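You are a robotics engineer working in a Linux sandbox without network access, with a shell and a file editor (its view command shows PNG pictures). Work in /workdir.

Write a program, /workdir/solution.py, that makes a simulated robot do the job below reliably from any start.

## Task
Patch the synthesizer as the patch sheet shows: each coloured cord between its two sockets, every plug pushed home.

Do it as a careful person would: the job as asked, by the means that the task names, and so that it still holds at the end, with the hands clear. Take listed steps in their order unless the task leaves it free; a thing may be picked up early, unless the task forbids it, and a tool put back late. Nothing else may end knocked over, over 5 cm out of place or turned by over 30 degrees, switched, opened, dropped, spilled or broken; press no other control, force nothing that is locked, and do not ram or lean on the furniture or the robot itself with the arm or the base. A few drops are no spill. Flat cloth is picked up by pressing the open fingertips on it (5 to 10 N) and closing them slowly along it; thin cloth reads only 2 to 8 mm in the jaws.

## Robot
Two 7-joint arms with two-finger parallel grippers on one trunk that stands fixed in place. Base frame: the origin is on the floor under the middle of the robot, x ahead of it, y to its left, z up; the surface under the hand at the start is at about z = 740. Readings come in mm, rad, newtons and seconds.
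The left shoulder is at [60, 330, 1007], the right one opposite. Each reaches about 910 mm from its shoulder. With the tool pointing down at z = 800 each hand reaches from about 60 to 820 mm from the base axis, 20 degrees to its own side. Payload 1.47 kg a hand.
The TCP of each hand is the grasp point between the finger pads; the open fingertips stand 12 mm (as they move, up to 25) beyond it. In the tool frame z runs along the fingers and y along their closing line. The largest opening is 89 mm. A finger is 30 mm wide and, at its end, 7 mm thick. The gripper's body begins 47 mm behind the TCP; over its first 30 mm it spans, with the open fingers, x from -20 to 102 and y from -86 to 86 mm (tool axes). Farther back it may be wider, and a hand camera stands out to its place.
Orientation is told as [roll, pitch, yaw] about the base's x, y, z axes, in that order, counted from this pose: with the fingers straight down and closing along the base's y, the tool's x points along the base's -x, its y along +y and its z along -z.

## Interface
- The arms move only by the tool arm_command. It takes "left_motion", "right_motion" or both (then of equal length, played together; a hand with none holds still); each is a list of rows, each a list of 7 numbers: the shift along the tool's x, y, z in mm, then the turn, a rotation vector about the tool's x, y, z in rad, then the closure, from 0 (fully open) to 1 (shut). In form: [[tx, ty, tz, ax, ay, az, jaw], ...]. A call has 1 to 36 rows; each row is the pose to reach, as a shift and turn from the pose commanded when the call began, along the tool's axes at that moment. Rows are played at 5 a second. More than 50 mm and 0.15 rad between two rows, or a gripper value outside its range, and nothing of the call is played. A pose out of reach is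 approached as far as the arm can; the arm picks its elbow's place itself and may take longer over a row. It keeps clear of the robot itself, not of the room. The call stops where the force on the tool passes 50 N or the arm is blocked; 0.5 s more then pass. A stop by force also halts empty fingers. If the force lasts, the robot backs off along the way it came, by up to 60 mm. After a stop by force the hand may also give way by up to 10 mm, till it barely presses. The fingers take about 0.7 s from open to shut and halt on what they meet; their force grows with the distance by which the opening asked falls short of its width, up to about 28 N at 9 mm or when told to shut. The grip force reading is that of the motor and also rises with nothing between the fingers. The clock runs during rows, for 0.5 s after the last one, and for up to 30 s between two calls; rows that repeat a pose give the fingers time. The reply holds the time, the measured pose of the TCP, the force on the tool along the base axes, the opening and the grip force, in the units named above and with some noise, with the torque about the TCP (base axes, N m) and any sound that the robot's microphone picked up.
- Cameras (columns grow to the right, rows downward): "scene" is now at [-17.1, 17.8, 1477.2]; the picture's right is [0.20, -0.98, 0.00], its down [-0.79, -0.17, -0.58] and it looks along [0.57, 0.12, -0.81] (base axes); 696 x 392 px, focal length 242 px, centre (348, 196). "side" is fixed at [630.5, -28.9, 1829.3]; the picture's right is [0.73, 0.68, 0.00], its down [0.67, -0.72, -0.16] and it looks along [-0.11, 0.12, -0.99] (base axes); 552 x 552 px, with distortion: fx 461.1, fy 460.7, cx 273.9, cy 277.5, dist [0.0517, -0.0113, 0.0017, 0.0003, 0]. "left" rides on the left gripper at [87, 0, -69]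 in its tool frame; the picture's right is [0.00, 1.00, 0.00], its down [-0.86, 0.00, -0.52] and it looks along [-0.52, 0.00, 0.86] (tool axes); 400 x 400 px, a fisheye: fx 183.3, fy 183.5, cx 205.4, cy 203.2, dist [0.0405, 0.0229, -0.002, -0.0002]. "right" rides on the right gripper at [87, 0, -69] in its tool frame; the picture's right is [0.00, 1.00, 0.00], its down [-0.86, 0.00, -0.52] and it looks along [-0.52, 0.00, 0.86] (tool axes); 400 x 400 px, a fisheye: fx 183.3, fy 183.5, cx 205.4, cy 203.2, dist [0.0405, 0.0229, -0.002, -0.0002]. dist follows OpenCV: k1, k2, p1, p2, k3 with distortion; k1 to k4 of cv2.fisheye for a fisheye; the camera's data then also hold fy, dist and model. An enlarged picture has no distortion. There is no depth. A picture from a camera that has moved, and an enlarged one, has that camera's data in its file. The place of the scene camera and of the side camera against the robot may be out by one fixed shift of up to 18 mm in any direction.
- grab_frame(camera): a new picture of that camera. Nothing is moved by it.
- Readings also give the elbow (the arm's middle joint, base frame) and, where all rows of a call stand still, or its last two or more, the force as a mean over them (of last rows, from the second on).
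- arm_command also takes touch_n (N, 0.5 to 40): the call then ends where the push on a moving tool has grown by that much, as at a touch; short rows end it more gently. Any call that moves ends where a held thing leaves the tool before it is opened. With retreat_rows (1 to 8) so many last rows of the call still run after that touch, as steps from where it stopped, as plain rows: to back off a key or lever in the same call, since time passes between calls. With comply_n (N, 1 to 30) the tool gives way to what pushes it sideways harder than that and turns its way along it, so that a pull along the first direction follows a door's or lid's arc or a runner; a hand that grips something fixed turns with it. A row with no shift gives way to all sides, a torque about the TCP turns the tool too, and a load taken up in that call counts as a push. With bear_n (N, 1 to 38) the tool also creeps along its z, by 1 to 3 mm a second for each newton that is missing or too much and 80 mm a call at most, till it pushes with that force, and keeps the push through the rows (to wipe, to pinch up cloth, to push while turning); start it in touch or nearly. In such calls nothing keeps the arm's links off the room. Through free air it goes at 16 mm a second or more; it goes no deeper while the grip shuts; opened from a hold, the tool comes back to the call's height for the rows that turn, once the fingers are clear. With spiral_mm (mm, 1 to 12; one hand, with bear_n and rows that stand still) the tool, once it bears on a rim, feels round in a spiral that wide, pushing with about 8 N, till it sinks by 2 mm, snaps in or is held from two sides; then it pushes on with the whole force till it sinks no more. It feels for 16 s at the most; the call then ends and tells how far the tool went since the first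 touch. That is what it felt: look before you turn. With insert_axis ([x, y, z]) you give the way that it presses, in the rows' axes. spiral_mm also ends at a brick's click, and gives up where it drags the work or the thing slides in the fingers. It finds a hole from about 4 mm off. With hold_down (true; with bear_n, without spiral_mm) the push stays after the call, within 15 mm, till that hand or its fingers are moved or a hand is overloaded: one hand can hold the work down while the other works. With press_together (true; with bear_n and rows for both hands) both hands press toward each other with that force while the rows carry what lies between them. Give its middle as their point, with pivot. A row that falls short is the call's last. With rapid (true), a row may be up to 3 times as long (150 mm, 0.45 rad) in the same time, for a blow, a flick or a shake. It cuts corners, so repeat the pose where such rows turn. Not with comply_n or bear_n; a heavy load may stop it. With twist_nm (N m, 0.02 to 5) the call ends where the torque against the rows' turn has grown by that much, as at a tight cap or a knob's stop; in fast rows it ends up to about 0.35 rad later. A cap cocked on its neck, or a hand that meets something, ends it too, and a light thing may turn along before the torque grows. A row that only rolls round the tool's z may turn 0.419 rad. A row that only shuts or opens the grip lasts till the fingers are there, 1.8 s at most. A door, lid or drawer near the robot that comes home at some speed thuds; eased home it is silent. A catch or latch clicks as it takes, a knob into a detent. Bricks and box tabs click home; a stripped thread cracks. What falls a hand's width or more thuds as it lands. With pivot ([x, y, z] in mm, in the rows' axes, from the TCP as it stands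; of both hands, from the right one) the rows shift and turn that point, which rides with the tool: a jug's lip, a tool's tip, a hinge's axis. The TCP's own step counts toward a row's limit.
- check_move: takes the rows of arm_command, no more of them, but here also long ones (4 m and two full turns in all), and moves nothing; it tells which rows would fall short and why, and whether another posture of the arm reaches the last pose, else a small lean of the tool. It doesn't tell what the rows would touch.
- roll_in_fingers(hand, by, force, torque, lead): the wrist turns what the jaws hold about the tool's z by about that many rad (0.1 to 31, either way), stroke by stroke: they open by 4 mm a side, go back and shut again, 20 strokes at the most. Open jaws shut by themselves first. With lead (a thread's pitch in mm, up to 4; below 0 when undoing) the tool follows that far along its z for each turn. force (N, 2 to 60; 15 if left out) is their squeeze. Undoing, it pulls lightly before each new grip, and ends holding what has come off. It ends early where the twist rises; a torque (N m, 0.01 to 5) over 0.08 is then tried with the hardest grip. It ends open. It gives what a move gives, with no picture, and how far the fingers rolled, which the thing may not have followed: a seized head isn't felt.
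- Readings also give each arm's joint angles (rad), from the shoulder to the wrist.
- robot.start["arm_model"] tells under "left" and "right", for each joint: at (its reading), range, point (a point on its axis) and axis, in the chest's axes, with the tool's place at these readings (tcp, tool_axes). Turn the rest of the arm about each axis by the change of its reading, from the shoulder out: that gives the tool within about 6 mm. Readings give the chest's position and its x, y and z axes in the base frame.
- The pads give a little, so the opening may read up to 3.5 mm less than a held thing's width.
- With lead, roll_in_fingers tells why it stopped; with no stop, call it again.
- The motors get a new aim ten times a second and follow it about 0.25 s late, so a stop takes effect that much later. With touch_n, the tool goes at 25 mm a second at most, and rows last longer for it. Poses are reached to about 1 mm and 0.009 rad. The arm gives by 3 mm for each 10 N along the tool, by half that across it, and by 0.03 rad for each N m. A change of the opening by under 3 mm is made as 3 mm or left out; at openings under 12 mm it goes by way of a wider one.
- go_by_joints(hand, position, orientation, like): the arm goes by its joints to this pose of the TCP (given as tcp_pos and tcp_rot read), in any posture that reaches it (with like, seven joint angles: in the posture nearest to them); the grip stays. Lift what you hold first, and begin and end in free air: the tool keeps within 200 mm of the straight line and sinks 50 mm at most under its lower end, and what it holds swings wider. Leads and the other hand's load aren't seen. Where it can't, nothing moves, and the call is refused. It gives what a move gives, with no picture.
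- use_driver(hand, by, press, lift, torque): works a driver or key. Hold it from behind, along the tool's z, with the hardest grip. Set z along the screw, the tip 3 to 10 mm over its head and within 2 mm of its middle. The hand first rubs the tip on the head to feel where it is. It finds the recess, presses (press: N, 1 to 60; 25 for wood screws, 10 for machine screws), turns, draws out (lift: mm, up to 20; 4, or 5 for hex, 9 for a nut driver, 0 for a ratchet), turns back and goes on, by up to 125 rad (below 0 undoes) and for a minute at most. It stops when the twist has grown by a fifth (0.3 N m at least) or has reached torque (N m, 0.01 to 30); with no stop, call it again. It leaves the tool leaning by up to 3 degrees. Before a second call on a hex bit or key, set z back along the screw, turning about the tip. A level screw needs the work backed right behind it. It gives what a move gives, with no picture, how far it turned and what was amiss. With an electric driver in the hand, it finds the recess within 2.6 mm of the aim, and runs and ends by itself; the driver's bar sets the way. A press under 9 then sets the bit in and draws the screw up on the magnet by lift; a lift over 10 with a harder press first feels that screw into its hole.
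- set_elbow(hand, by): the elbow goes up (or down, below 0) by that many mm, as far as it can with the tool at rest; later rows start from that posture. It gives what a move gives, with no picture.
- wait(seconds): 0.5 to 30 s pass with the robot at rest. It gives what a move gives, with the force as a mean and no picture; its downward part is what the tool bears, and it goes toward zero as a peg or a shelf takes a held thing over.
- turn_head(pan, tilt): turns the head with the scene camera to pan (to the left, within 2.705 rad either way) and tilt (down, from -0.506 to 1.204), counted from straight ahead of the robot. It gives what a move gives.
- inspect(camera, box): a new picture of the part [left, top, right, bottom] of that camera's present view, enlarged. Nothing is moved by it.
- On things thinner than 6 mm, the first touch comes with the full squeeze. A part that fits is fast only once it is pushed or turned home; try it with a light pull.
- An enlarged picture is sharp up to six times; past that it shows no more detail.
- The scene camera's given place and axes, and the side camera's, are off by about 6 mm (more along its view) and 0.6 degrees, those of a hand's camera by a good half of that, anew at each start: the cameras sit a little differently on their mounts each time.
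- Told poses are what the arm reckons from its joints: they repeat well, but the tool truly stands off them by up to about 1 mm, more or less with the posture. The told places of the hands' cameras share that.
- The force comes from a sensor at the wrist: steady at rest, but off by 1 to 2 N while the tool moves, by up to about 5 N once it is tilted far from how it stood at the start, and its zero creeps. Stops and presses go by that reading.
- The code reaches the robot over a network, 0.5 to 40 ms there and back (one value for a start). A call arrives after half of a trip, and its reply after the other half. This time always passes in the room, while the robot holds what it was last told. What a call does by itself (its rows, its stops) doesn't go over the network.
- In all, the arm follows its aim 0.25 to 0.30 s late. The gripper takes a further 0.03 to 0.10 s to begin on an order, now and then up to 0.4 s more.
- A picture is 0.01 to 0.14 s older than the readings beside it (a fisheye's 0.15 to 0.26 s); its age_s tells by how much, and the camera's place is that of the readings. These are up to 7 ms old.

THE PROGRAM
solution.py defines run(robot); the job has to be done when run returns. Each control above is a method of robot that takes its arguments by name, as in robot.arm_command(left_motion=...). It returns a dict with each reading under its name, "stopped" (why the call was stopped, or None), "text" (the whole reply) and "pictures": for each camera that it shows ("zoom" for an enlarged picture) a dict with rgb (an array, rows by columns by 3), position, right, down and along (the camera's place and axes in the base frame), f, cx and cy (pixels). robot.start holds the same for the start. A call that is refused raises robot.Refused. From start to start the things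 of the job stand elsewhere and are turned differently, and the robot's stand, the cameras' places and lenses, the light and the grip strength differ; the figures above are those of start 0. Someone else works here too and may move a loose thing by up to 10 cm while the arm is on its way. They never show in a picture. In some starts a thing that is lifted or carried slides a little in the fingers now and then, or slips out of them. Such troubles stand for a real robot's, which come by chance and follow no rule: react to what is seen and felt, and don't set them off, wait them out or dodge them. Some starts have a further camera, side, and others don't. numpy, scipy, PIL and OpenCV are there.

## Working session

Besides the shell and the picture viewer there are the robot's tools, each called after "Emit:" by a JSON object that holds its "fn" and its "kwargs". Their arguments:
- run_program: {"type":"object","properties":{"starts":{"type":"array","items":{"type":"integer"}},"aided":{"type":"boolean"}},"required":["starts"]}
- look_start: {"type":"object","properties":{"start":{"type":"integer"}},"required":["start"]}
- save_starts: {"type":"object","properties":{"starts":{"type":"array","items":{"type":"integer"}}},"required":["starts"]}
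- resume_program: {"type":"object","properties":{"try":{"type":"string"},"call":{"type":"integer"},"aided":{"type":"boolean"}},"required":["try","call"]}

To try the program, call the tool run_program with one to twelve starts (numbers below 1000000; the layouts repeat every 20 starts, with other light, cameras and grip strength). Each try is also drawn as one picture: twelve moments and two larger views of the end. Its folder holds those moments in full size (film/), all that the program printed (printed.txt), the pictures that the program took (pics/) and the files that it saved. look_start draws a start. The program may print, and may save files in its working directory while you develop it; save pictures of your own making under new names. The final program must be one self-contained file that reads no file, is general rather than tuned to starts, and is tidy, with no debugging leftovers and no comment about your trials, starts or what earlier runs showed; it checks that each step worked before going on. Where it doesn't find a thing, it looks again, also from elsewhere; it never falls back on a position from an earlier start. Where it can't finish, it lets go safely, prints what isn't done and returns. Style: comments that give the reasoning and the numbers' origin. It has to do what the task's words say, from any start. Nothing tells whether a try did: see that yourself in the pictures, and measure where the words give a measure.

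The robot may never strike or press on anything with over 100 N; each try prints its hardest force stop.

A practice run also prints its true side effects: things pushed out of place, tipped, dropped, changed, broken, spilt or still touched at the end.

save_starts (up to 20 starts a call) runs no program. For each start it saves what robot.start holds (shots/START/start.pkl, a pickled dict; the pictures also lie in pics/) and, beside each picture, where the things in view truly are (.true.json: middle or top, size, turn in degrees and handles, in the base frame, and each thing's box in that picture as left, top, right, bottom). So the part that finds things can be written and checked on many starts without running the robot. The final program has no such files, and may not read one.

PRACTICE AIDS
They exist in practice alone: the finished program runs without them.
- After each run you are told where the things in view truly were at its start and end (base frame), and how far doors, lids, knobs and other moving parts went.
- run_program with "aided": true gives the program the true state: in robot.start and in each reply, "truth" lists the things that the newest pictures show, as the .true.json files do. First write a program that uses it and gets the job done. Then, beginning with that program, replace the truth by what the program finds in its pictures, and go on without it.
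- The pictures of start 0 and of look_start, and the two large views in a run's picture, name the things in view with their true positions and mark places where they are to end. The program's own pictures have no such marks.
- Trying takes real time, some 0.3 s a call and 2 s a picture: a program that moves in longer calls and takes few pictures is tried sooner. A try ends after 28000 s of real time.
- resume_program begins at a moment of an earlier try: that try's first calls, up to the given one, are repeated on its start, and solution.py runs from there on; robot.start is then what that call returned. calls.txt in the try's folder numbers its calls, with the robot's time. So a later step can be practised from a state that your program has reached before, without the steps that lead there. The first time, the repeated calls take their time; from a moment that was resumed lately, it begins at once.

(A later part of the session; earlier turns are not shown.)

```bash
cd /workdir; sed -n 1,420p src/70_task.py
```

```text
# ---------------------------------------------------------------------------------------------------- the job

MOST_STEPS = 32  # 14 plugs, and as many steps again for what goes wrong
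PIN_OPENING, BODY_OPENING = 20.0, 26.0
# A carried plug's cord may pull with 9 N: the reading drifts by 5 as the hand tilts, and 18 drag the synthesizer.
TUG = 9


class Patcher:
    """Looks, plans and plugs, one plug at a time, each time from what is seen anew."""

    def __init__(self, robot):
        self.body = Body(robot)
        self.room = self.planner = self.face = None
        self.patch = {}
        self.failures = collections.Counter()  # colour: its failed steps since one of its plugs last went home
        self.misses = []  # the places where a pinch has failed
        self.load = None  # the hand that holds a plug, its colour and its pose in the tool's axes

    def log(self, *words):  # DBG
        log(self.body, *words)  # DBG
    def truth(self, colour, near):  # DBG
        things = [t for t in self.body.reading.get("truth") or [] if t["name"] == colour + " patch plug"]  # DBG
        t = min(things, key=lambda t: np.linalg.norm(t["centre"] - near), default=None)  # DBG
        return t and ("TRUE-est", np.round(t["centre"] - near, 1).tolist(), t["yaw"], t["tilt"])  # DBG

    # ------------------------------------------------------------------------------------------------ looking

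    def park(self, hand):
        body, goal = self.body, parking(self.body.arms[hand], hand)
        if np.abs(body.joints(hand) - goal).max() > 0.3:
            body.swing(hand, goal)

    def survey(self):
        """Find the synthesizer, calibrate the cameras on its sockets, and read the sheet."""
        if self.room: return  # DBG
        body = self.body
        for hand in HANDS:
            self.park(hand)
        for pan, (x, y, half) in itertools.product((0.0, 0.4, -0.4), ((620, -40, 220), (560, 0, 380))):
            body.turn_head(pan, 0.9)
            middle = np.array([x, y + 600 * pan, PANEL_Z])
            view = body.look("scene", corners(middle, half, 1.3 * half), 0)
            panel = find_panel(view, middle, half, 1.3 * half)
            if panel:
                break
        else:
            raise Trouble("the synthesizer was not found")
        view = body.look("scene", corners(panel.middle, 120, 170), 10)
        panel = find_panel(view, panel.middle, 110, 160) or panel
        self.face = print_map(view, face_grid(panel, 0, 2.0))
        sights = [("scene", view, rings_in(view, panel))]
        for hand in HANDS:
            sights += self.calibration_sights(hand, panel)
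        panel, body.fix = fit_panel(sights, panel, {"scene": (12, 0.01), "left": (4, 0.006), "right": (4, 0.006)})
        self.log("panel", panel.middle, panel.yaw, [len(s[2]) for s in sights], {k: v.round(3).tolist() for k, v in body.fix.items()})  # DBG
        table = find_table(body.look("scene", corners(np.array([700, 0, TABLE_Z]), 550, 1000), 0), panel)
        for behind, aside, half in ((260, 0, 330), (260, 0, 480), (260, 300, 330), (260, -300, 330), (450, 0, 400)):
            near = (panel.middle + behind * heading(0.0) + aside * heading(np.pi / 2)) * [1, 1, 0] + TABLE_Z * UP
            found = read_sheet(body.look("scene", [*corners(near, 60, half), near + [200, 0, 300]], 0), near)
            if found:
                break
        else:
            raise Trouble("the patch sheet could not be read")
        sheet, self.patch = found
        self.log("sheet", sheet.foot, sheet.yaw, behind, aside, half, self.patch)  # DBG
        self.room = Room(panel, sheet, table)
        self.planner = Planner(body.arms, self.room)

    def overlook(self, hand, target, height):
        """Take a hand to three poses over a target, turned by 1 rad each; it leans outward for the reach."""
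        body, arm = self.body, self.body.arms[hand]
        out = azimuth(target - arm.shoulder)
        lean = np.interp(span(target - arm.shoulder), (500, 800), (0.15, 0.55))
        frames = turn(-lean * heading(out + np.pi / 2)) @ axes(-UP, heading(out + np.array([1.0, -1.0, 0.0])))
        poses = Pose(target, frames).shifted(-height * UP)
        body.swing(hand, arm.posture(poses[0])[0])
        for i in range(3):
            body.glide(hand, poses[i], twist=0.3, settle=2)
            yield

    def calibration_sights(self, hand, panel):
        """Two views of the sockets with the hand turned between them: that tells its camera's offsets from the
        panel's."""
        sights = []
        for _ in self.overlook(hand, panel.socket(2, 2.5 - SIDE[hand]), 160):
            view = self.body.look(hand, panel.sockets(), 40)
            seen, match = track_panel(view, panel, self.face, 120, 0.3)
            rings = rings_in(view, seen) if match > 0.12 else {}
            if len(rings) >= 6:
                sights.append((hand, view, rings))
            if len(sights) == 2:
                break
        self.park(hand)
        return sights

    def locate_panel(self, reach=120):
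        """Follow the synthesizer if it has moved by up to reach. Gives the picture, or None if it is not seen. Only
        the head's camera sees enough of the face to tell one column from the next. The face matches by 0.5 or more,
        an arm in the way leaves half of that, and anything else reaches 0.1."""
        room = self.room
        view = self.body.look("scene", corners(room.panel.middle, reach + 50, reach + 130), 0)
        seen, match = track_panel(view, room.panel, self.face, reach, 0.4)
        moved = np.abs(seen.sockets() - room.panel.sockets()).max()
        self.log("track", match, moved)  # DBG
        if match < 0.22:
            return None
        if moved > 9:  # the tracking itself is good to 6 mm at the outer sockets
            room.panel = seen
        self.refine_panel("scene", view)
        return view

    def refine_panel(self, camera, view):
        rings = rings_in(view, self.room.panel)
        if len(rings) >= 5:
            self.room.panel = fit_panel([(camera, view, rings)], self.room.panel, {})[0]

    def scan(self, colours, tiles, camera="scene"):
        """The plugs of these colours that a camera sees on some tiles of the table."""
        room, found = self.room, []
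        litter = {colour: [np.empty((0, 2))] for colour in colours}
        for x, y, half_x, half_y in tiles:
            grid = level_grid(np.array([x, y, TABLE_Z + BODY_R]), half_x, half_y)
            view = self.body.look(camera, corners(grid.mean((0, 1)), half_x, half_y), 30)
            coarse = grid[::4, ::4]
            hidden = room.panel.hides(view, coarse, 5) | room.sheet.hides(view, coarse, 15)
            clear = (inside(room.table, coarse) > 5) & ~hidden
            allowed = np.kron(clear, np.ones((4, 4), bool))[:grid.shape[0], :grid.shape[1]]
            for colour in colours:
                found += plugs_in(view, colour, grid, allowed)
                litter[colour].append(coarse[clear & (view.sample(colour_map(view, colour), coarse) > 0.5)][:, :2])
        room.litter.update({colour: np.vstack(spots) for colour, spots in litter.items()})
        plugs = []
        for plug in sorted(found, key=lambda p: -p.score):
            same = [other for other in plugs if other.colour == plug.colour]
            if len(same) < 2 and all(np.linalg.norm(other.at(-10) - plug.at(-10)) > 12 for other in same):
                plugs.append(plug)
        self.log("scan", " ".join("%s(%.0f,%.0f,%.0f|%.2f)" % (p.colour[0], *p.middle[:2], np.degrees(azimuth(p.axis)), p.score) for p in plugs))  # DBG
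        return plugs

    def search(self, colours):
        """Look for plugs with the hands' cameras, which also see behind the case and under the parked arms."""
        body = self.body
        for hand, (ahead, aside) in itertools.product(HANDS, ((-200, 130), (-120, 450), (160, 420), (200, 130))):
            spot = self.room.panel.middle + [ahead, SIDE[hand] * aside, 0]
            inward = heading(azimuth(body.arms[hand].shoulder - spot))
            pose = self.planner.raised(hand, Pose(spot + 60 * inward, axes(-UP, inward)), 1020.0)
            self.park(OTHER[hand])
            body.swing(hand, body.arms[hand].posture(pose)[0])
            body.rest()
            plan = self.choose(self.scan(colours, [(*spot[:2], 170, 190)], hand))
            if plan:
                self.park(OTHER[plan.picker])
                return plan
        return None

    def deserted(self, socket):
        """Whether a socket is empty as seen from above, from three sides. The fingertips stay over the loops."""
        place, colour = self.room.panel.socket(*socket), self.room.plugged[socket]
        hand = min(HANDS, key=lambda hand: self.planner.reach(hand, place))
        empty = all(vacant(self.body.look(hand, place, 50), colour, place) for _ in self.overlook(hand, place, 200))
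        self.park(hand)
        self.log("deserted", colour, socket, empty)  # DBG
        return empty

    def review(self):
        """Look at the synthesizer: follow it if it has moved, and strike off any plug that has left its socket.
        From the head, one plug can hide another altogether, so a hand takes a second look."""
        room = self.room
        view = self.locate_panel() or self.locate_panel(300)
        if not view:
            raise Trouble("the synthesizer is no longer seen")
        for socket, colour in list(room.plugged.items()):
            if vacant(view, colour, room.panel.socket(*socket)) and self.deserted(socket):
                print(f"A {colour} plug has left its socket.")
                self.log("LEFT", colour, socket)  # DBG
                del room.plugged[socket]

    # ------------------------------------------------------------------------------------------------ choosing

    def open_sockets(self, colour):
        return [socket for socket in self.patch[colour] if socket not in self.room.plugged]

    def fast_socket(self, colour):
        """The socket in which the cord already sits with one end, if any."""
        return next((socket for socket in self.patch[colour] if socket in self.room.plugged), None)

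    def awkwardness(self, plug):
        """Cords on or beside a pin may get pinched with it, and what has failed may fail again."""
        beside = plug.at([12, 25, 38])[:, None] + np.multiply.outer([-14, 0, 14], np.cross(plug.axis, UP))
        return (np.mean(worse(self.room.free(beside, plug.colour), 12, -8)) + 4 * self.failures[plug.colour]
                + 8 * sum(span(plug.middle - miss) < 20 for miss in self.misses)
                + worse(self.room.panel.outside(plug.at(PINCH)), 80, -40) + 10 * max(0, 0.75 - plug.score))

    def plan_for(self, plug, former=None):
        """The best way to bring this plug to a socket, or else nearer to that; None if there is none. A picker that
        is already there by a former plan stays as it is, unless that is much worse."""
        room, planner = self.room, self.planner
        fast, sockets = self.fast_socket(plug.colour), self.open_sockets(plug.colour)
        planner.whim = 3.0 * min(self.failures[plug.colour], 3)
        picks = [pick for hand in HANDS if planner.reach(hand, plug.at(PINCH)) < 800
                 for pick in planner.picks(hand, plug, bool(fast))]
        for pick in picks:
            pick.cost += 8 * bool(former and (pick.picker, pick.facing) != (former.picker, former.facing))
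        options = []
        for socket in sockets if picks else ():
            if fast:
                way, cost = azimuth(room.panel.socket(*fast) - room.panel.socket(*socket)), 0
            else:
                way, cost = planner.landing(socket, next(s for s in sockets if s != socket), plug.colour)
            for pick in picks:
                reach = planner.reach(OTHER[pick.picker], room.panel.socket(*socket))
                if reach < 800:
                    options.append((pick.cost + cost + worse(reach, 660, 850), cost, pick, socket, way))
        # What the cord's second plug costs stays the same wherever the cord lies now.
        plans, later = [], min((option[1] for option in options), default=0) + planner.whim
        for _, cost, pick, socket, way in sorted(options, key=lambda option: option[0]):
            plan = planner.transfer(pick, plug, socket, room.anchor(fast) if fast else None, way)
            if plan:
                plan.cost += cost
                plans.append(plan)
                if plan.cost < later + 8:
                    return plan
        if all(plan.cost > later + DETOUR for plan in plans):
            way = planner.landing(fast, sockets[0], plug.colour)[0] if fast else None
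            for pick in picks:
                path, cost = planner.laying(pick.picker, pick.lift[-1], pick.lifted, pinched(pick.grasp, plug, 0.0),
                                            plug.colour, fast, way)
                if cost < NO_WAY:
                    plans.append(Plan(**{**vars(pick), "cost": pick.cost + cost + later + DETOUR}, plug=plug,
                                      socket=None, roll=0.0, lay=path))
        return min(plans, key=lambda plan: plan.cost, default=None)

    def choose(self, plugs):
        """The plan for the plug that had best come next, or None. Standing plugs bar the way to the rows behind them,
        and a cord lies over the sockets between its ends; so the back rows come first, and then the short cords."""

        def rank(plug):
            first, second = self.patch[plug.colour]
            length = span(self.room.panel.socket(*first) - self.room.panel.socket(*second))
            return 25 * max(first[0], second[0]) + length / 10 + self.awkwardness(plug)

        plans = []
        for plug in sorted(plugs, key=rank):
            if len(plans) == 4 or any(plan.cost < rank(plug) + 10 for plan in plans):
                break
            plan = self.plan_for(plug)
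            if plan:
                plan.cost += rank(plug)
                plans.append(plan)
        return min(plans, key=lambda plan: plan.cost, default=None)

    # ------------------------------------------------------------------------------------------------ handling

    def examine(self, plan):
        """The plan's plug as the picker's camera sees it from two sides."""
        body, hand, plug = self.body, plan.picker, plan.plug
        if body.pose(hand).stride(plan.grasp, 150, 0.6) > 1:
            body.swing(hand, plan.above)
        views = []
        for pose in viewpoints(plan.grasp, plan.facing):
            body.move(hand, pose, opening=PIN_OPENING, settle=2)
            views.append(body.look(hand, plug.at([TAIL - 20, TIP]), 35))
        grid = level_grid(plug.at(-10), 40, 40)
        near = [seen for view in views for seen in plugs_in(view, plug.colour, grid, True)]
        if not near:
            raise Trouble(f"the {plug.colour} plug is no longer where it lay")
        plug = min(near, key=lambda seen: np.linalg.norm(seen.at(-10) - plug.at(-10)) - 20 * cord_side(views[0], seen))
        across = unit(np.cross(UP, plug.axis))
        plug = fit_plug(views, plug, [2 * plug.axis, 2 * across, 5 * UP], [0.06 * across, 0.2 * UP])
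        self.log("examine", plug.middle, plug.axis, plug.score, "moved", plug.middle - plan.plug.middle, self.truth(plug.colour, plug.middle))  # DBG
        if plug.score < 0.55:
            raise Trouble(f"the {plug.colour} plug is not seen clearly")
        return plug

    def close_in(self, plan):
        """Bring the picker over the plug, and plan anew from what it sees there."""
        for _ in range(3):
            self.log("PLAN", plan.plug.colour, plan.socket, plan.picker, "c%.1f f%d" % (plan.cost, plan.facing))  # DBG
            former, plan = plan, self.plan_for(self.examine(plan), plan)
            if not plan:
                raise Trouble(f"the {former.plug.colour} plug lies where no hand can take it")
            if plan.picker != former.picker:
                self.let_go(former.picker)
            elif plan.grasp.stride(former.grasp, 25, 0.6) < 1:
                self.log("plan", plan.socket, "c%.1f" % plan.cost, plan.grasp.z, *((plan.meeting.place, np.degrees(azimuth(plan.meeting.z)), plan.roll, plan.lean, np.degrees(wrap(plan.yaw)), plan.height, 'tw', np.degrees(plan.twist)) if plan.socket else ()))  # DBG
                return plan
        raise Trouble(f"the {plan.plug.colour} plug is seen differently each time")

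    def holding(self, radius):
        """Check by the jaws' width that they hold the plug's part of that radius; the pads give by up to 1 mm."""
        hand, colour, _ = self.load
        width = self.body.width(hand)
        if not 2 * radius - 1.5 < width < 2 * radius + 1:
            raise Trouble(f"the {hand} hand holds {width:.1f} mm, not the {colour} plug's {2 * radius:.1f}")

    def rake(self, plan):
        """Push a cord that lies across a plug's pin away past its tip. The fingers come down astride its body."""
        body, hand, way = self.body, plan.picker, heading(azimuth(plan.plug.axis))
        start = plan.grasp + -35 * way
        body.move(hand, plan.grasp + 25 * UP, start + 25 * UP, opening=BODY_OPENING, step=20, settle=1)
        body.glide(hand, start + -2 * UP, step=4, touch_n=3)
        self.log("rake", body.pose(hand).place - start.place)  # DBG
        body.glide(hand, body.pose(hand) + 60 * way, step=5, touch_n=5)
        body.move(hand, body.pose(hand) + 25 * UP, opening=PIN_OPENING, step=20)
        body.look(hand, plan.plug.at([TAIL, TIP + 40]), 40)  # DBG

    def pick(self, plan):
        """Pinch the plug's pin. The fingers feel for the table, since the arm knows its height only to 1 or 2 mm. If
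        they stop higher, one may stand on a pin or cord: they try again a little to either side, and once more after
        raking. What is still only a few mm high then is the table itself."""
        body, hand, plug = self.body, plan.picker, plan.plug
        for attempt, (aside, high) in enumerate(((0, 2), (5, 2), (-5, 2), (0, 5))):
            if attempt == 3:
                self.rake(plan)
            grasp = plan.grasp.shifted([0, aside, 0])
            body.move(hand, body.pose(hand).shifted(-abs(aside) * UP), grasp.shifted(-20 * UP), step=20, settle=1)
            body.glide(hand, grasp + -2 * UP, step=4, touch_n=3)
            self.log("down", body.reading["stopped"], body.pose(hand).place - grasp.place, body.force(hand))  # DBG
            if body.pose(hand).place[2] < grasp.place[2] + high:
                break
        else:
            raise Trouble(f"the fingers met something beside the {plug.colour} plug")
        body.grip(hand, 0)
        self.log("pinch", body.width(hand), body.force(hand))  # DBG
        self.load = hand, plug.colour, pinched(body.pose(hand), plug, plan.roll)
        try:
            self.holding(PIN_R)
        except Trouble:
            self.let_go(hand)
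            raise

    def lift(self, plan, *path):
        """Lift the pinched plug and go on along the path. If its cord holds it back, it is put down again."""
        body, (hand, colour, _) = self.body, self.load
        if body.glide(hand, *plan.lift, *path, step=15, touch_n=TUG):
            corner = None if self.fast_socket(colour) else self.room.corner_over(colour)
            if body.width(hand) > PIN_R and corner is None:
                self.lay(plan.grasp + 45 * UP, plan.grasp)
            elif body.width(hand) > PIN_R:
                self.tighten(plan.grasp, heading(azimuth(plan.grasp.place - corner)))
                self.step_over(corner)
            raise Trouble(f"the {colour} plug could not be carried off")
        self.holding(PIN_R)

    def tighten(self, grasp, way):
        """Draw the held plug that way over the table until its cord is taut, and lay it down there."""
        body, hand = self.body, self.load[0]
        body.glide(hand, grasp + (45 * UP + 30 * way), step=15, touch_n=TUG)
        body.glide(hand, grasp + (15 * UP + 220 * way), step=10, touch_n=5)
        self.log("taut", body.pose(hand).place, body.force(hand))  # DBG
        self.lay(body.pose(hand), grasp + (body.pose(hand).place - grasp.place) * [1, 1, 0])

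    def step_over(self, corner):
        """Free a cord that lies taut round the foot under a corner of the case. Both hands lift that edge by 18 mm
        and set it down up to 50 mm farther in, beyond the cord. Then they slide the case back to its place, and the
        foot pushes the cord out. The edge weighs 20 N and the fingers slide at half their push, so 28 N will do."""
        body, room, panel = self.body, self.room, self.room.panel
        ahead = (corner - panel.middle) @ panel.back
        inward = -np.sign(ahead) * panel.back
        for hand in HANDS:
            # The fingers' narrow side comes down 12 mm from the cheek, and ends 20 mm over the table.
            outward = SIDE[hand] * panel.left
            place = panel.middle + ahead * panel.back + 22 * inward + (CASE[2] + 27) * outward
            pose = Pose(place + (FINGER_LENGTH - 30) * UP, axes(-UP, outward))
            postures, cost = self.planner.follow(hand, [self.planner.raised(hand, pose, 990.0), pose + 100 * UP, pose])
            self.log("cheek", hand, pose.place, cost, room.leeway())  # DBG
            if cost > NO_WAY:
                raise Trouble(f"the {hand} hand does not reach the side of the case")
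            body.swing(hand, postures[0])
            body.move(hand, pose + 100 * UP, opening=0, settle=1)
            body.move(hand, pose, step=10, touch_n=5)
            body.glide(hand, pose + -20 * outward, step=3, touch_n=3)
        body.look("scene", corner, 150)  # DBG
        start = body.between()
        beyond = start + (min(50, room.leeway() - 6) if ahead < 0 else 50) * inward
        for goal in (start, start + 18 * UP, beyond + 18 * UP, beyond, start + room.home - panel.middle):
            body.carry(goal, 28 * panel.left)
            body.look("scene", corner, 100)  # DBG
        body.carry(body.between(), 0)
        for hand in HANDS:
            body.move(hand, body.pose(hand) + 15 * SIDE[hand] * panel.left, step=5, settle=1)

    def hand_over(self, plan):
        """Offer the plug, and take it by the body with the other hand."""
        body, (picker, colour, held) = self.body, self.load
        setter = OTHER[picker]
        self.lift(plan, plan.meeting @ held.inverse())
        self.log("offered", body.width(picker), body.force(picker), body.joints(picker))  # DBG
        body.swing(setter, plan.wait)
        pose = body.pose(picker) @ held
        body.move(setter, *approach(pose, plan.lean)[:2], opening=40, step=25, settle=2)
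        view = body.look(setter, pose.point(np.outer([TAIL, TIP], UP)), 22)
        # The picker's jaws leave the plug free only in their own plane, which this camera faces.
        free = np.cross(body.pose(picker).y, pose.z)
        seen = fit_plug([view], Plug(colour, pose.place, pose.z), [3 * free, 4 * pose.z], [0.1 * free])
        self.log("offer seen", (seen.middle - pose.place) @ pose.axes, seen.axis @ pose.axes, seen.score, self.truth(colour, seen.middle))  # DBG
        if seen.score < 0.45:
            raise Trouble(f"the {colour} plug is not seen in the {picker} hand")
        pose = Pose(seen.middle, axes(seen.axis, pose.x))
        body.move(setter, *approach(pose, plan.lean)[2:], step=12, settle=1)
        width = body.grip(setter, 0)
        self.log("grip", width, body.force(setter), body.force(picker))  # DBG
        if not 2 * BODY_R - 1.5 < width < 2 * BODY_R + 1:
            raise Trouble(f"the fingers closed to {width:.1f} mm, which is not the {colour} plug's body")
        held = body.pose(setter).inverse() @ pose
        self.load = setter, colour, Pose(held.place * [1, 0, 1], axes(held.z * [1, 0, 1], held.x * [1, 0, 1]))
        body.grip(picker, BODY_OPENING)
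        body.move(picker, *withdrawal(body.pose(picker)))
        self.park(picker)

    def depth(self):
        """How far the held plug's tip is under the panel's face."""
        hand, _, held = self.load
        return PANEL_Z - (self.body.pose(hand) @ held).point(TIP * UP)[2]

    def nudge(self, down, zero):
        """A short step along the socket that also gives way to the side force, which counts from zero. An arm that
        pushes bends outward with half that force, and the wedged pin then needs 30 N instead of 10."""
        body, hand = self.body, self.load[0]
```

```bash
cd /workdir; sed -n 420,740p src/70_task.py
```

```text
        body, hand = self.body, self.load[0]
        aside = YIELD * (body.force(hand) - zero) * [1, 1, 0]
        body.glide(hand, body.pose(hand) + (aside - down * UP), step=5, settle=2)
        self.log("  nudge", down, self.depth(), body.force(hand) - zero)  # DBG

    def press(self, zero, most):
        """Press the held plug down with up to most N till it has snapped and sinks no more; False if it sticks. On
        the rim, 8 N let its round tip slide in from 3 mm off. It goes hardest at 20 mm and is home at 30. A cord under
        its shoulder stops it at 26; from 29 N on that cord is squashed till the plug snaps, but then springs back.
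        So the push stays under that, and a snap that comes within 6 mm of such a push does not count."""
        body, hand = self.body, self.load[0]
        stalls, snapped, forced = 0, False, 0.0
        while stalls < 3.5 and self.depth() < 38:
            before, push = self.depth(), (body.force(hand) - zero)[2]
            forced = before if push > 26 and not snapped else forced
            lack = min(most, 8 if before < 8 else 20 if snapped else 24 if before > 24 else most) - push
            self.nudge(np.clip(0.6 * lack, 0, 4), zero)
            stalls = 0 if self.depth() > before + 0.4 else stalls + (2 if snapped else 1 if lack < 4 else 0.3)
            snapped = snapped or "snap" in body.reading["text"]
        deepest = self.depth()
        for _ in range(5):
            push = (body.force(hand) - zero)[2]
            if push > 5:
                self.nudge(-min(0.5 * push, 7), zero)
        return snapped and self.depth() > max(deepest - 1, forced + 6)

    def shove(self, zero):
        """Press a plug that sticks half way by the back of its body, with the jaws shut round the strain relief:
        that gives it 38 N, where the grip on the body slides at 25. If it still sticks, take its body again."""
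        body, (hand, colour, held) = self.body, self.load
        stuck = body.pose(hand)
        # The fingertips go 7 mm behind the body, and farther where it has slid in them and is still in their way.
        for rise in (7, 14, 21):
            body.release(hand, PIN_OPENING)
            body.move(hand, stuck + (GRIP_LENGTH + rise) * UP, step=10, settle=1)
            if body.grip(hand, 10) < 2 * BODY_R - 1.5:
                break
        body.glide(hand, stuck + 12 * UP, step=3, touch_n=3)
        behind = PIN_R < body.grip(hand, 0) < 2 * BODY_R - 1.5
        # Now they stand on the body's back, which tells anew how deep the plug is.
        held = body.pose(hand).inverse() @ stuck @ held
        held = held.shifted((FINGER_LENGTH - held.point(BODY_BACK * UP)[2]) / held.z[2] * UP)
        self.load = hand, colour, held
        self.log("shove", body.width(hand), self.depth(), (body.pose(hand).place - stuck.place)[2], body.force(hand))  # DBG
        if behind and self.press(zero, 38):
            return True
        top = body.pose(hand)
        body.move(hand, top + 6 * UP, opening=PIN_OPENING, settle=5)
        body.look(hand, self.room.panel.middle * UP + stuck.place * [1, 1, 0], 50)  # DBG
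        body.glide(hand, top + 2 * UP, top + -GRIP_LENGTH * UP, step=5, settle=1, touch_n=10)
        body.grip(hand, 0)
        self.load = hand, colour, body.pose(hand).inverse() @ top @ held
        self.log("regrip", body.width(hand), (body.pose(hand).place - top.place)[2] + GRIP_LENGTH)  # DBG
        if not behind or abs(body.width(hand) - 2 * BODY_R) > 1.5 or self.depth() > 35:
            self.draw(-25, zero)
            raise Trouble(f"the {colour} plug does not sit straight in the jaws")
        return False

    def draw(self, depth, zero):
        """Draw the held plug back to that depth."""
        for _ in range(20):
            if self.depth() <= depth:
                return
            self.nudge(-4, zero)
        raise Trouble(f"the {self.load[1]} plug does not come out")

    def over(self, place, height, yaw):
        """The tool's pose that holds the plug's tip so high over a place."""
        return upright(place, height, yaw) @ self.load[2].inverse()

    def sight(self, plan, aside):
        """Come down to the plan's socket, by way of a place beside it, and tell where the camera sees it."""
        body, room, hand = self.body, self.room, self.load[0]
        self.holding(BODY_R)
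        self.locate_panel()
        self.refine_panel(hand, body.look(hand, room.panel.socket(*plan.socket), 90))
        place = room.panel.socket(*plan.socket)
        body.move(hand, self.over(place + aside, -self.depth(), plan.yaw), self.over(place + aside, 14, plan.yaw),
                  self.over(place, 14, plan.yaw), step=15, settle=2)
        view = body.look(hand, [place, place + 50 * UP], 16)
        ring = ring_centre(view, place, 7)
        self.log("ring", ring if ring is None else (view.on_plane(ring, place) - place) @ body.pose(hand).axes)  # DBG
        return place if ring is None else view.on_plane(ring, place)

    def brush(self, place, yaw, aside):
        """Push cords away from a socket with the held plug's pin: across it from a place aside, then in strokes from
        its middle outward. They stay bent the way they are pushed. 20 mm keep clear of the knobs and the next plugs."""
        body, hand = self.body, self.load[0]
        middle = self.over(place, 2.5, yaw)
        body.move(hand, self.over(place + aside, 14, yaw), step=10)
        body.glide(hand, middle + aside, step=4, touch_n=3)
        for way in heading(azimuth(-aside) + np.arange(8) * 3 * np.pi / 4):
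            body.glide(hand, middle + 20 * way, step=5, touch_n=2.5)
            self.log("brush", np.degrees(wrap(azimuth(way) - yaw)), body.reading["stopped"], span(body.pose(hand).place - middle.place))  # DBG
            body.move(hand, middle, step=10)
        body.move(hand, self.over(place, 14, yaw), step=6, settle=2)  # DBG
        body.look(hand, [place, place + 50 * UP], 35)  # DBG

    def seat(self, place, yaw):
        """Feel the held plug into the socket at place and push it home. If that fails it is drawn out again."""
        body, hand = self.body, self.load[0]
        clear = 7
        # The jaws centre the plug along y, so most of the error that is left lies along x.
        for x, y in ((0, 0), (-3.5, 0), (3.5, 0), (0, 3), (0, -3), (-7, 0), (7, 0)):
            aim = place + x * heading(yaw) + y * heading(yaw + np.pi / 2)
            body.move(hand, self.over(aim, clear, yaw), step=6, settle=2)
            if not x and not y: self.log("aligned", body.force(hand), self.truth(self.load[1], (body.pose(hand) @ self.load[2]).place))  # DBG
            zero = body.force(hand)
            body.glide(hand, self.over(aim, -10, yaw), step=2, touch_n=3)
            self.log("feel", x, y, body.reading["stopped"], self.depth(), body.force(hand))  # DBG
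            if self.press(zero, 22) or (self.depth() > 12 and self.shove(zero)):
                self.log("in", self.depth(), body.force(hand), self.truth(self.load[1], place + 5 * UP))  # DBG
                return True
            stuck = self.depth()
            # A tip that stops short of 12 mm may in truth stand on the panel, the plug having slid in the jaws.
            clear = 3 - (stuck if stuck <= 12 else 0)
            self.draw(-clear, zero)
            if stuck > 12:
                break
        return False

    def insert(self, plan):
        """Carry the plug to its socket and push it home. What keeps a plug out is a cord that gets under its
        shoulder. That is brushed away; should it have been hooked on the way, or lie on the wrong side of the pin,
        the plug is also lifted clear and comes down again from one side after the other."""
        body, room, (hand, colour, held) = self.body, self.room, self.load
        place = room.panel.socket(*plan.socket)
        vias = [via @ held.inverse() for via in plan.vias]
        if body.glide(hand, *vias, self.over(place, plan.height, plan.yaw), step=15, touch_n=7):
            body.look("scene", body.pose(hand).place, 150)  # DBG
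            body.move(hand, self.over(place, 60, plan.yaw), step=15, touch_n=7)
        body.rest()
        self.log("hover", body.width(hand), body.force(hand), body.joints(hand))  # DBG
        for attempt, (x, y) in enumerate(((0, 0), (0, 0), (0, 0), (16, 0), (-16, 0), (0, 16), (0, -16))):
            if attempt > 1:
                # Lifted over 60 mm, a cord's first plug drags the other one toward the case; that is a last resort.
                height = plan.top if attempt > 3 else max(plan.height, 60)
                body.glide(hand, self.over(place, height, plan.yaw), step=10, touch_n=5)
                body.rest()
            aside = x * heading(plan.yaw) + y * heading(plan.yaw + np.pi / 2)
            if attempt != 1:
                place = self.sight(plan, aside)
            if attempt:
                self.brush(place, plan.yaw, aside)
            if self.seat(place, plan.yaw):
                room.plugged[plan.socket] = colour
                self.let_go(hand)
                return
            self.log("AGAIN")  # DBG
        body.glide(hand, self.over(place, max(plan.height, 60), plan.yaw), *vias[::-1], step=15, touch_n=7)
        raise Trouble(f"the {colour} plug did not go home")

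    def unplug(self, socket):
        """Take a cord out again whose free plug cannot be got at, and lay it out on the table. Another cord may lie
        over the plug and stop the fingers, or get between the jaws; the next try then comes from another side."""
        body, room, planner, colour = self.body, self.room, self.planner, self.room.plugged[socket]
        planner.whim = 3.0 * min(self.failures[colour] - 1, 3)
        hand, yaw, lean = planner.extraction(socket)
        held = grip_pose(lean).inverse()

        def over(height):
            return upright(room.panel.socket(*socket), height, yaw) @ held.inverse()

        body.swing(hand, body.arms[hand].posture(planner.raised(hand, over(120), 990.0))[0])
        body.move(hand, over(60), opening=40, settle=2)
        self.refine_panel(hand, body.look(hand, room.panel.socket(*socket), 90))
        body.move(hand, over(25), step=15)
        body.grip(hand, BODY_OPENING)
        body.move(hand, over(BODY_FRONT - TIP), step=5, settle=2, touch_n=10)
        zero = body.force(hand)
        width = body.grip(hand, 0)
        self.log("regrip", width, body.force(hand))  # DBG
        if width < 2 * BODY_R - 1.5:
            raise Trouble(f"the fingers missed the standing {colour} plug")
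        self.load = hand, colour, held
        del room.plugged[socket]
        self.draw(-3, zero)
        if body.glide(hand, over(60), planner.raised(hand, over(60), DANGLE_Z), step=10, touch_n=6):
            body.move(hand, over(60), step=15)
            if self.seat(room.panel.socket(*socket), yaw):
                room.plugged[socket] = colour
                self.let_go(hand)
            raise Trouble(f"the {colour} plug is held back by a cord")
        self.put_down()

    def lay(self, *path):
        """Lay the held plug down at the end of the path, or let it go where its cord comes taut."""
        body, hand = self.body, self.load[0]
        if not body.glide(hand, *path[:-1], step=15, touch_n=TUG):
            body.glide(hand, path[-1], step=5, touch_n=4)
        self.let_go(hand)

    def put_down(self):
        """Lay the held plug where it can be picked up again."""
        body, (hand, colour, held) = self.body, self.load
        fast = self.fast_socket(colour)
        way = self.planner.landing(fast, self.open_sockets(colour)[0], colour)[0] if fast else None
        self.lay(*self.planner.laying(hand, body.pose(hand), body.joints(hand), held, colour, fast, way)[0])

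    def rise(self, hand, *path):
        """Take a hand along a path out of the cords. A loop can catch on the ledge behind a finger; 5 N may then pull
        a plug out and 20 N lift the synthesizer. So the hand stops at 4 N, gives slack, steps aside and goes on."""
        body, start = self.body, self.body.pose(hand)
        zero = body.force(hand)  # DBG
        for attempt in range(14):
            stopped = body.glide(hand, *path, step=10, touch_n=4 + attempt // 2)
            if not stopped or "fell short" in stopped:
                return
            pose = body.pose(hand)
            pull = body.force(hand) - zero  # DBG
            self.log("SNAG", attempt, pose.place, pull, pull @ pose.axes)  # DBG
            body.look("scene", pose.place - 30 * UP, 130)  # DBG
            body.look(hand, pose.point([0, 0, -10]), 100)  # DBG
            # A plug's own cord leaves the hand on the side away from the camera, so that side is left first.
            way = heading(azimuth(pose.x) + np.pi * (attempt % 2) + 0.8 * (attempt // 2))
            slack = pose + min(25.0, max(0.0, pose.place[2] - min(start.place[2], 870))) * -UP
            body.glide(hand, slack, step=10)
            body.glide(hand, slack + (45 + 5 * attempt) * way, step=10, touch_n=4)
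            path = body.pose(hand) + (path[-1].place - body.pose(hand).place) * UP, path[-1]
        raise Trouble(f"the {hand} hand is caught in a cord")

    def let_go(self, hand):
        """Open, go straight off whatever the hand is at, then up and away."""
        body = self.body
        if self.load and self.load[0] == hand:
            self.load = None
        if body.opening[hand] < PIN_OPENING:
            body.grip(hand, BODY_OPENING)
        if np.abs(body.joints(hand) - parking(body.arms[hand], hand)).max() > 0.3:
            clear = body.pose(hand).shifted(-60 * UP)
            self.rise(hand, clear, self.planner.raised(hand, clear, max(990.0, clear.place[2])))
            self.park(hand)

    def recover(self):
        """After a trouble: the empty hands go away, and a plug that is still held is laid on the table."""
        body = self.body
        if self.load and body.width(self.load[0]) < 3:
            self.load = None
        for _ in range(3):
            try:
                for hand in sorted(HANDS, key=lambda hand: body.pose(hand).z[2]):
                    if not self.load or hand != self.load[0]:
                        self.let_go(hand)
                if self.load:
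                    self.put_down()
                return
            except Trouble as trouble:
                print("While clearing the hands:", trouble)
        raise Trouble("the hands could not be cleared")

    def step(self, colours):
        """Bring one plug to its socket, or nearer to that. A cord that is begun is finished first."""
        room = self.room
        begun = next((colour for colour in colours if self.fast_socket(colour)), None)
        if begun:
            x, y, _ = room.panel.socket(*self.fast_socket(begun))
            plan = self.failures[begun] < 3 and self.choose(self.scan([begun], [(x - 50, y, 240, 280)]))
            if not plan:
                self.failures[begun] += 1
                self.log("UNPLUG", begun)  # DBG
                self.unplug(self.fast_socket(begun))
                return
        else:
            x, y, _ = room.panel.middle
            tiles = [(x + dx, y + dy, 170, 250) for dx in (-170, 130) for dy in (-460, 0, 460) if dx < 0 or dy]
            plan = self.choose(self.scan(colours, tiles)) or self.search(colours)
            if not plan:
                self.failures.update(3 * colours)
                raise Trouble("no plug was seen within reach")
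        colour = plan.plug.colour
        self.failures[colour] += 1
        self.misses.append(plan.plug.middle)
        plan = self.close_in(plan)
        self.pick(plan)
        if plan.socket:
            self.hand_over(plan)
            self.insert(plan)
            self.failures[colour] = 0
            del room.litter[colour]
        else:
            self.lift(plan)
            self.lay(*plan.lay)
        self.misses.pop()

    def report(self):
        missing = [colour for colour in self.patch if self.open_sockets(colour)]
        if missing or not self.patch:
            print("Not patched:", ", ".join(missing) or "any cord")
        else:
            print(f"All {len(self.patch)} cords are patched.")

    def work(self):
        self.survey()
        for steps_left in range(MOST_STEPS, -1, -1):
            self.keep()  # DBG
            self.review()
            colours = [colour for colour in self.patch if self.open_sockets(colour) and self.failures[colour] < 8]
            if not colours or not steps_left:
                return
            try:
                self.step(colours)
            except Trouble as trouble:
                print("Trying again:", trouble)
                self.log("TROUBLE", str(trouble))  # DBG
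                self.body.look("scene", self.room.panel.middle + -100 * heading(0.0), 400)  # DBG
                self.recover()


def run(robot):
    patcher = Patcher(robot)
    try:
        patcher.work()
    except Trouble as trouble:
        print("Giving up:", trouble)
    patcher.report()
```

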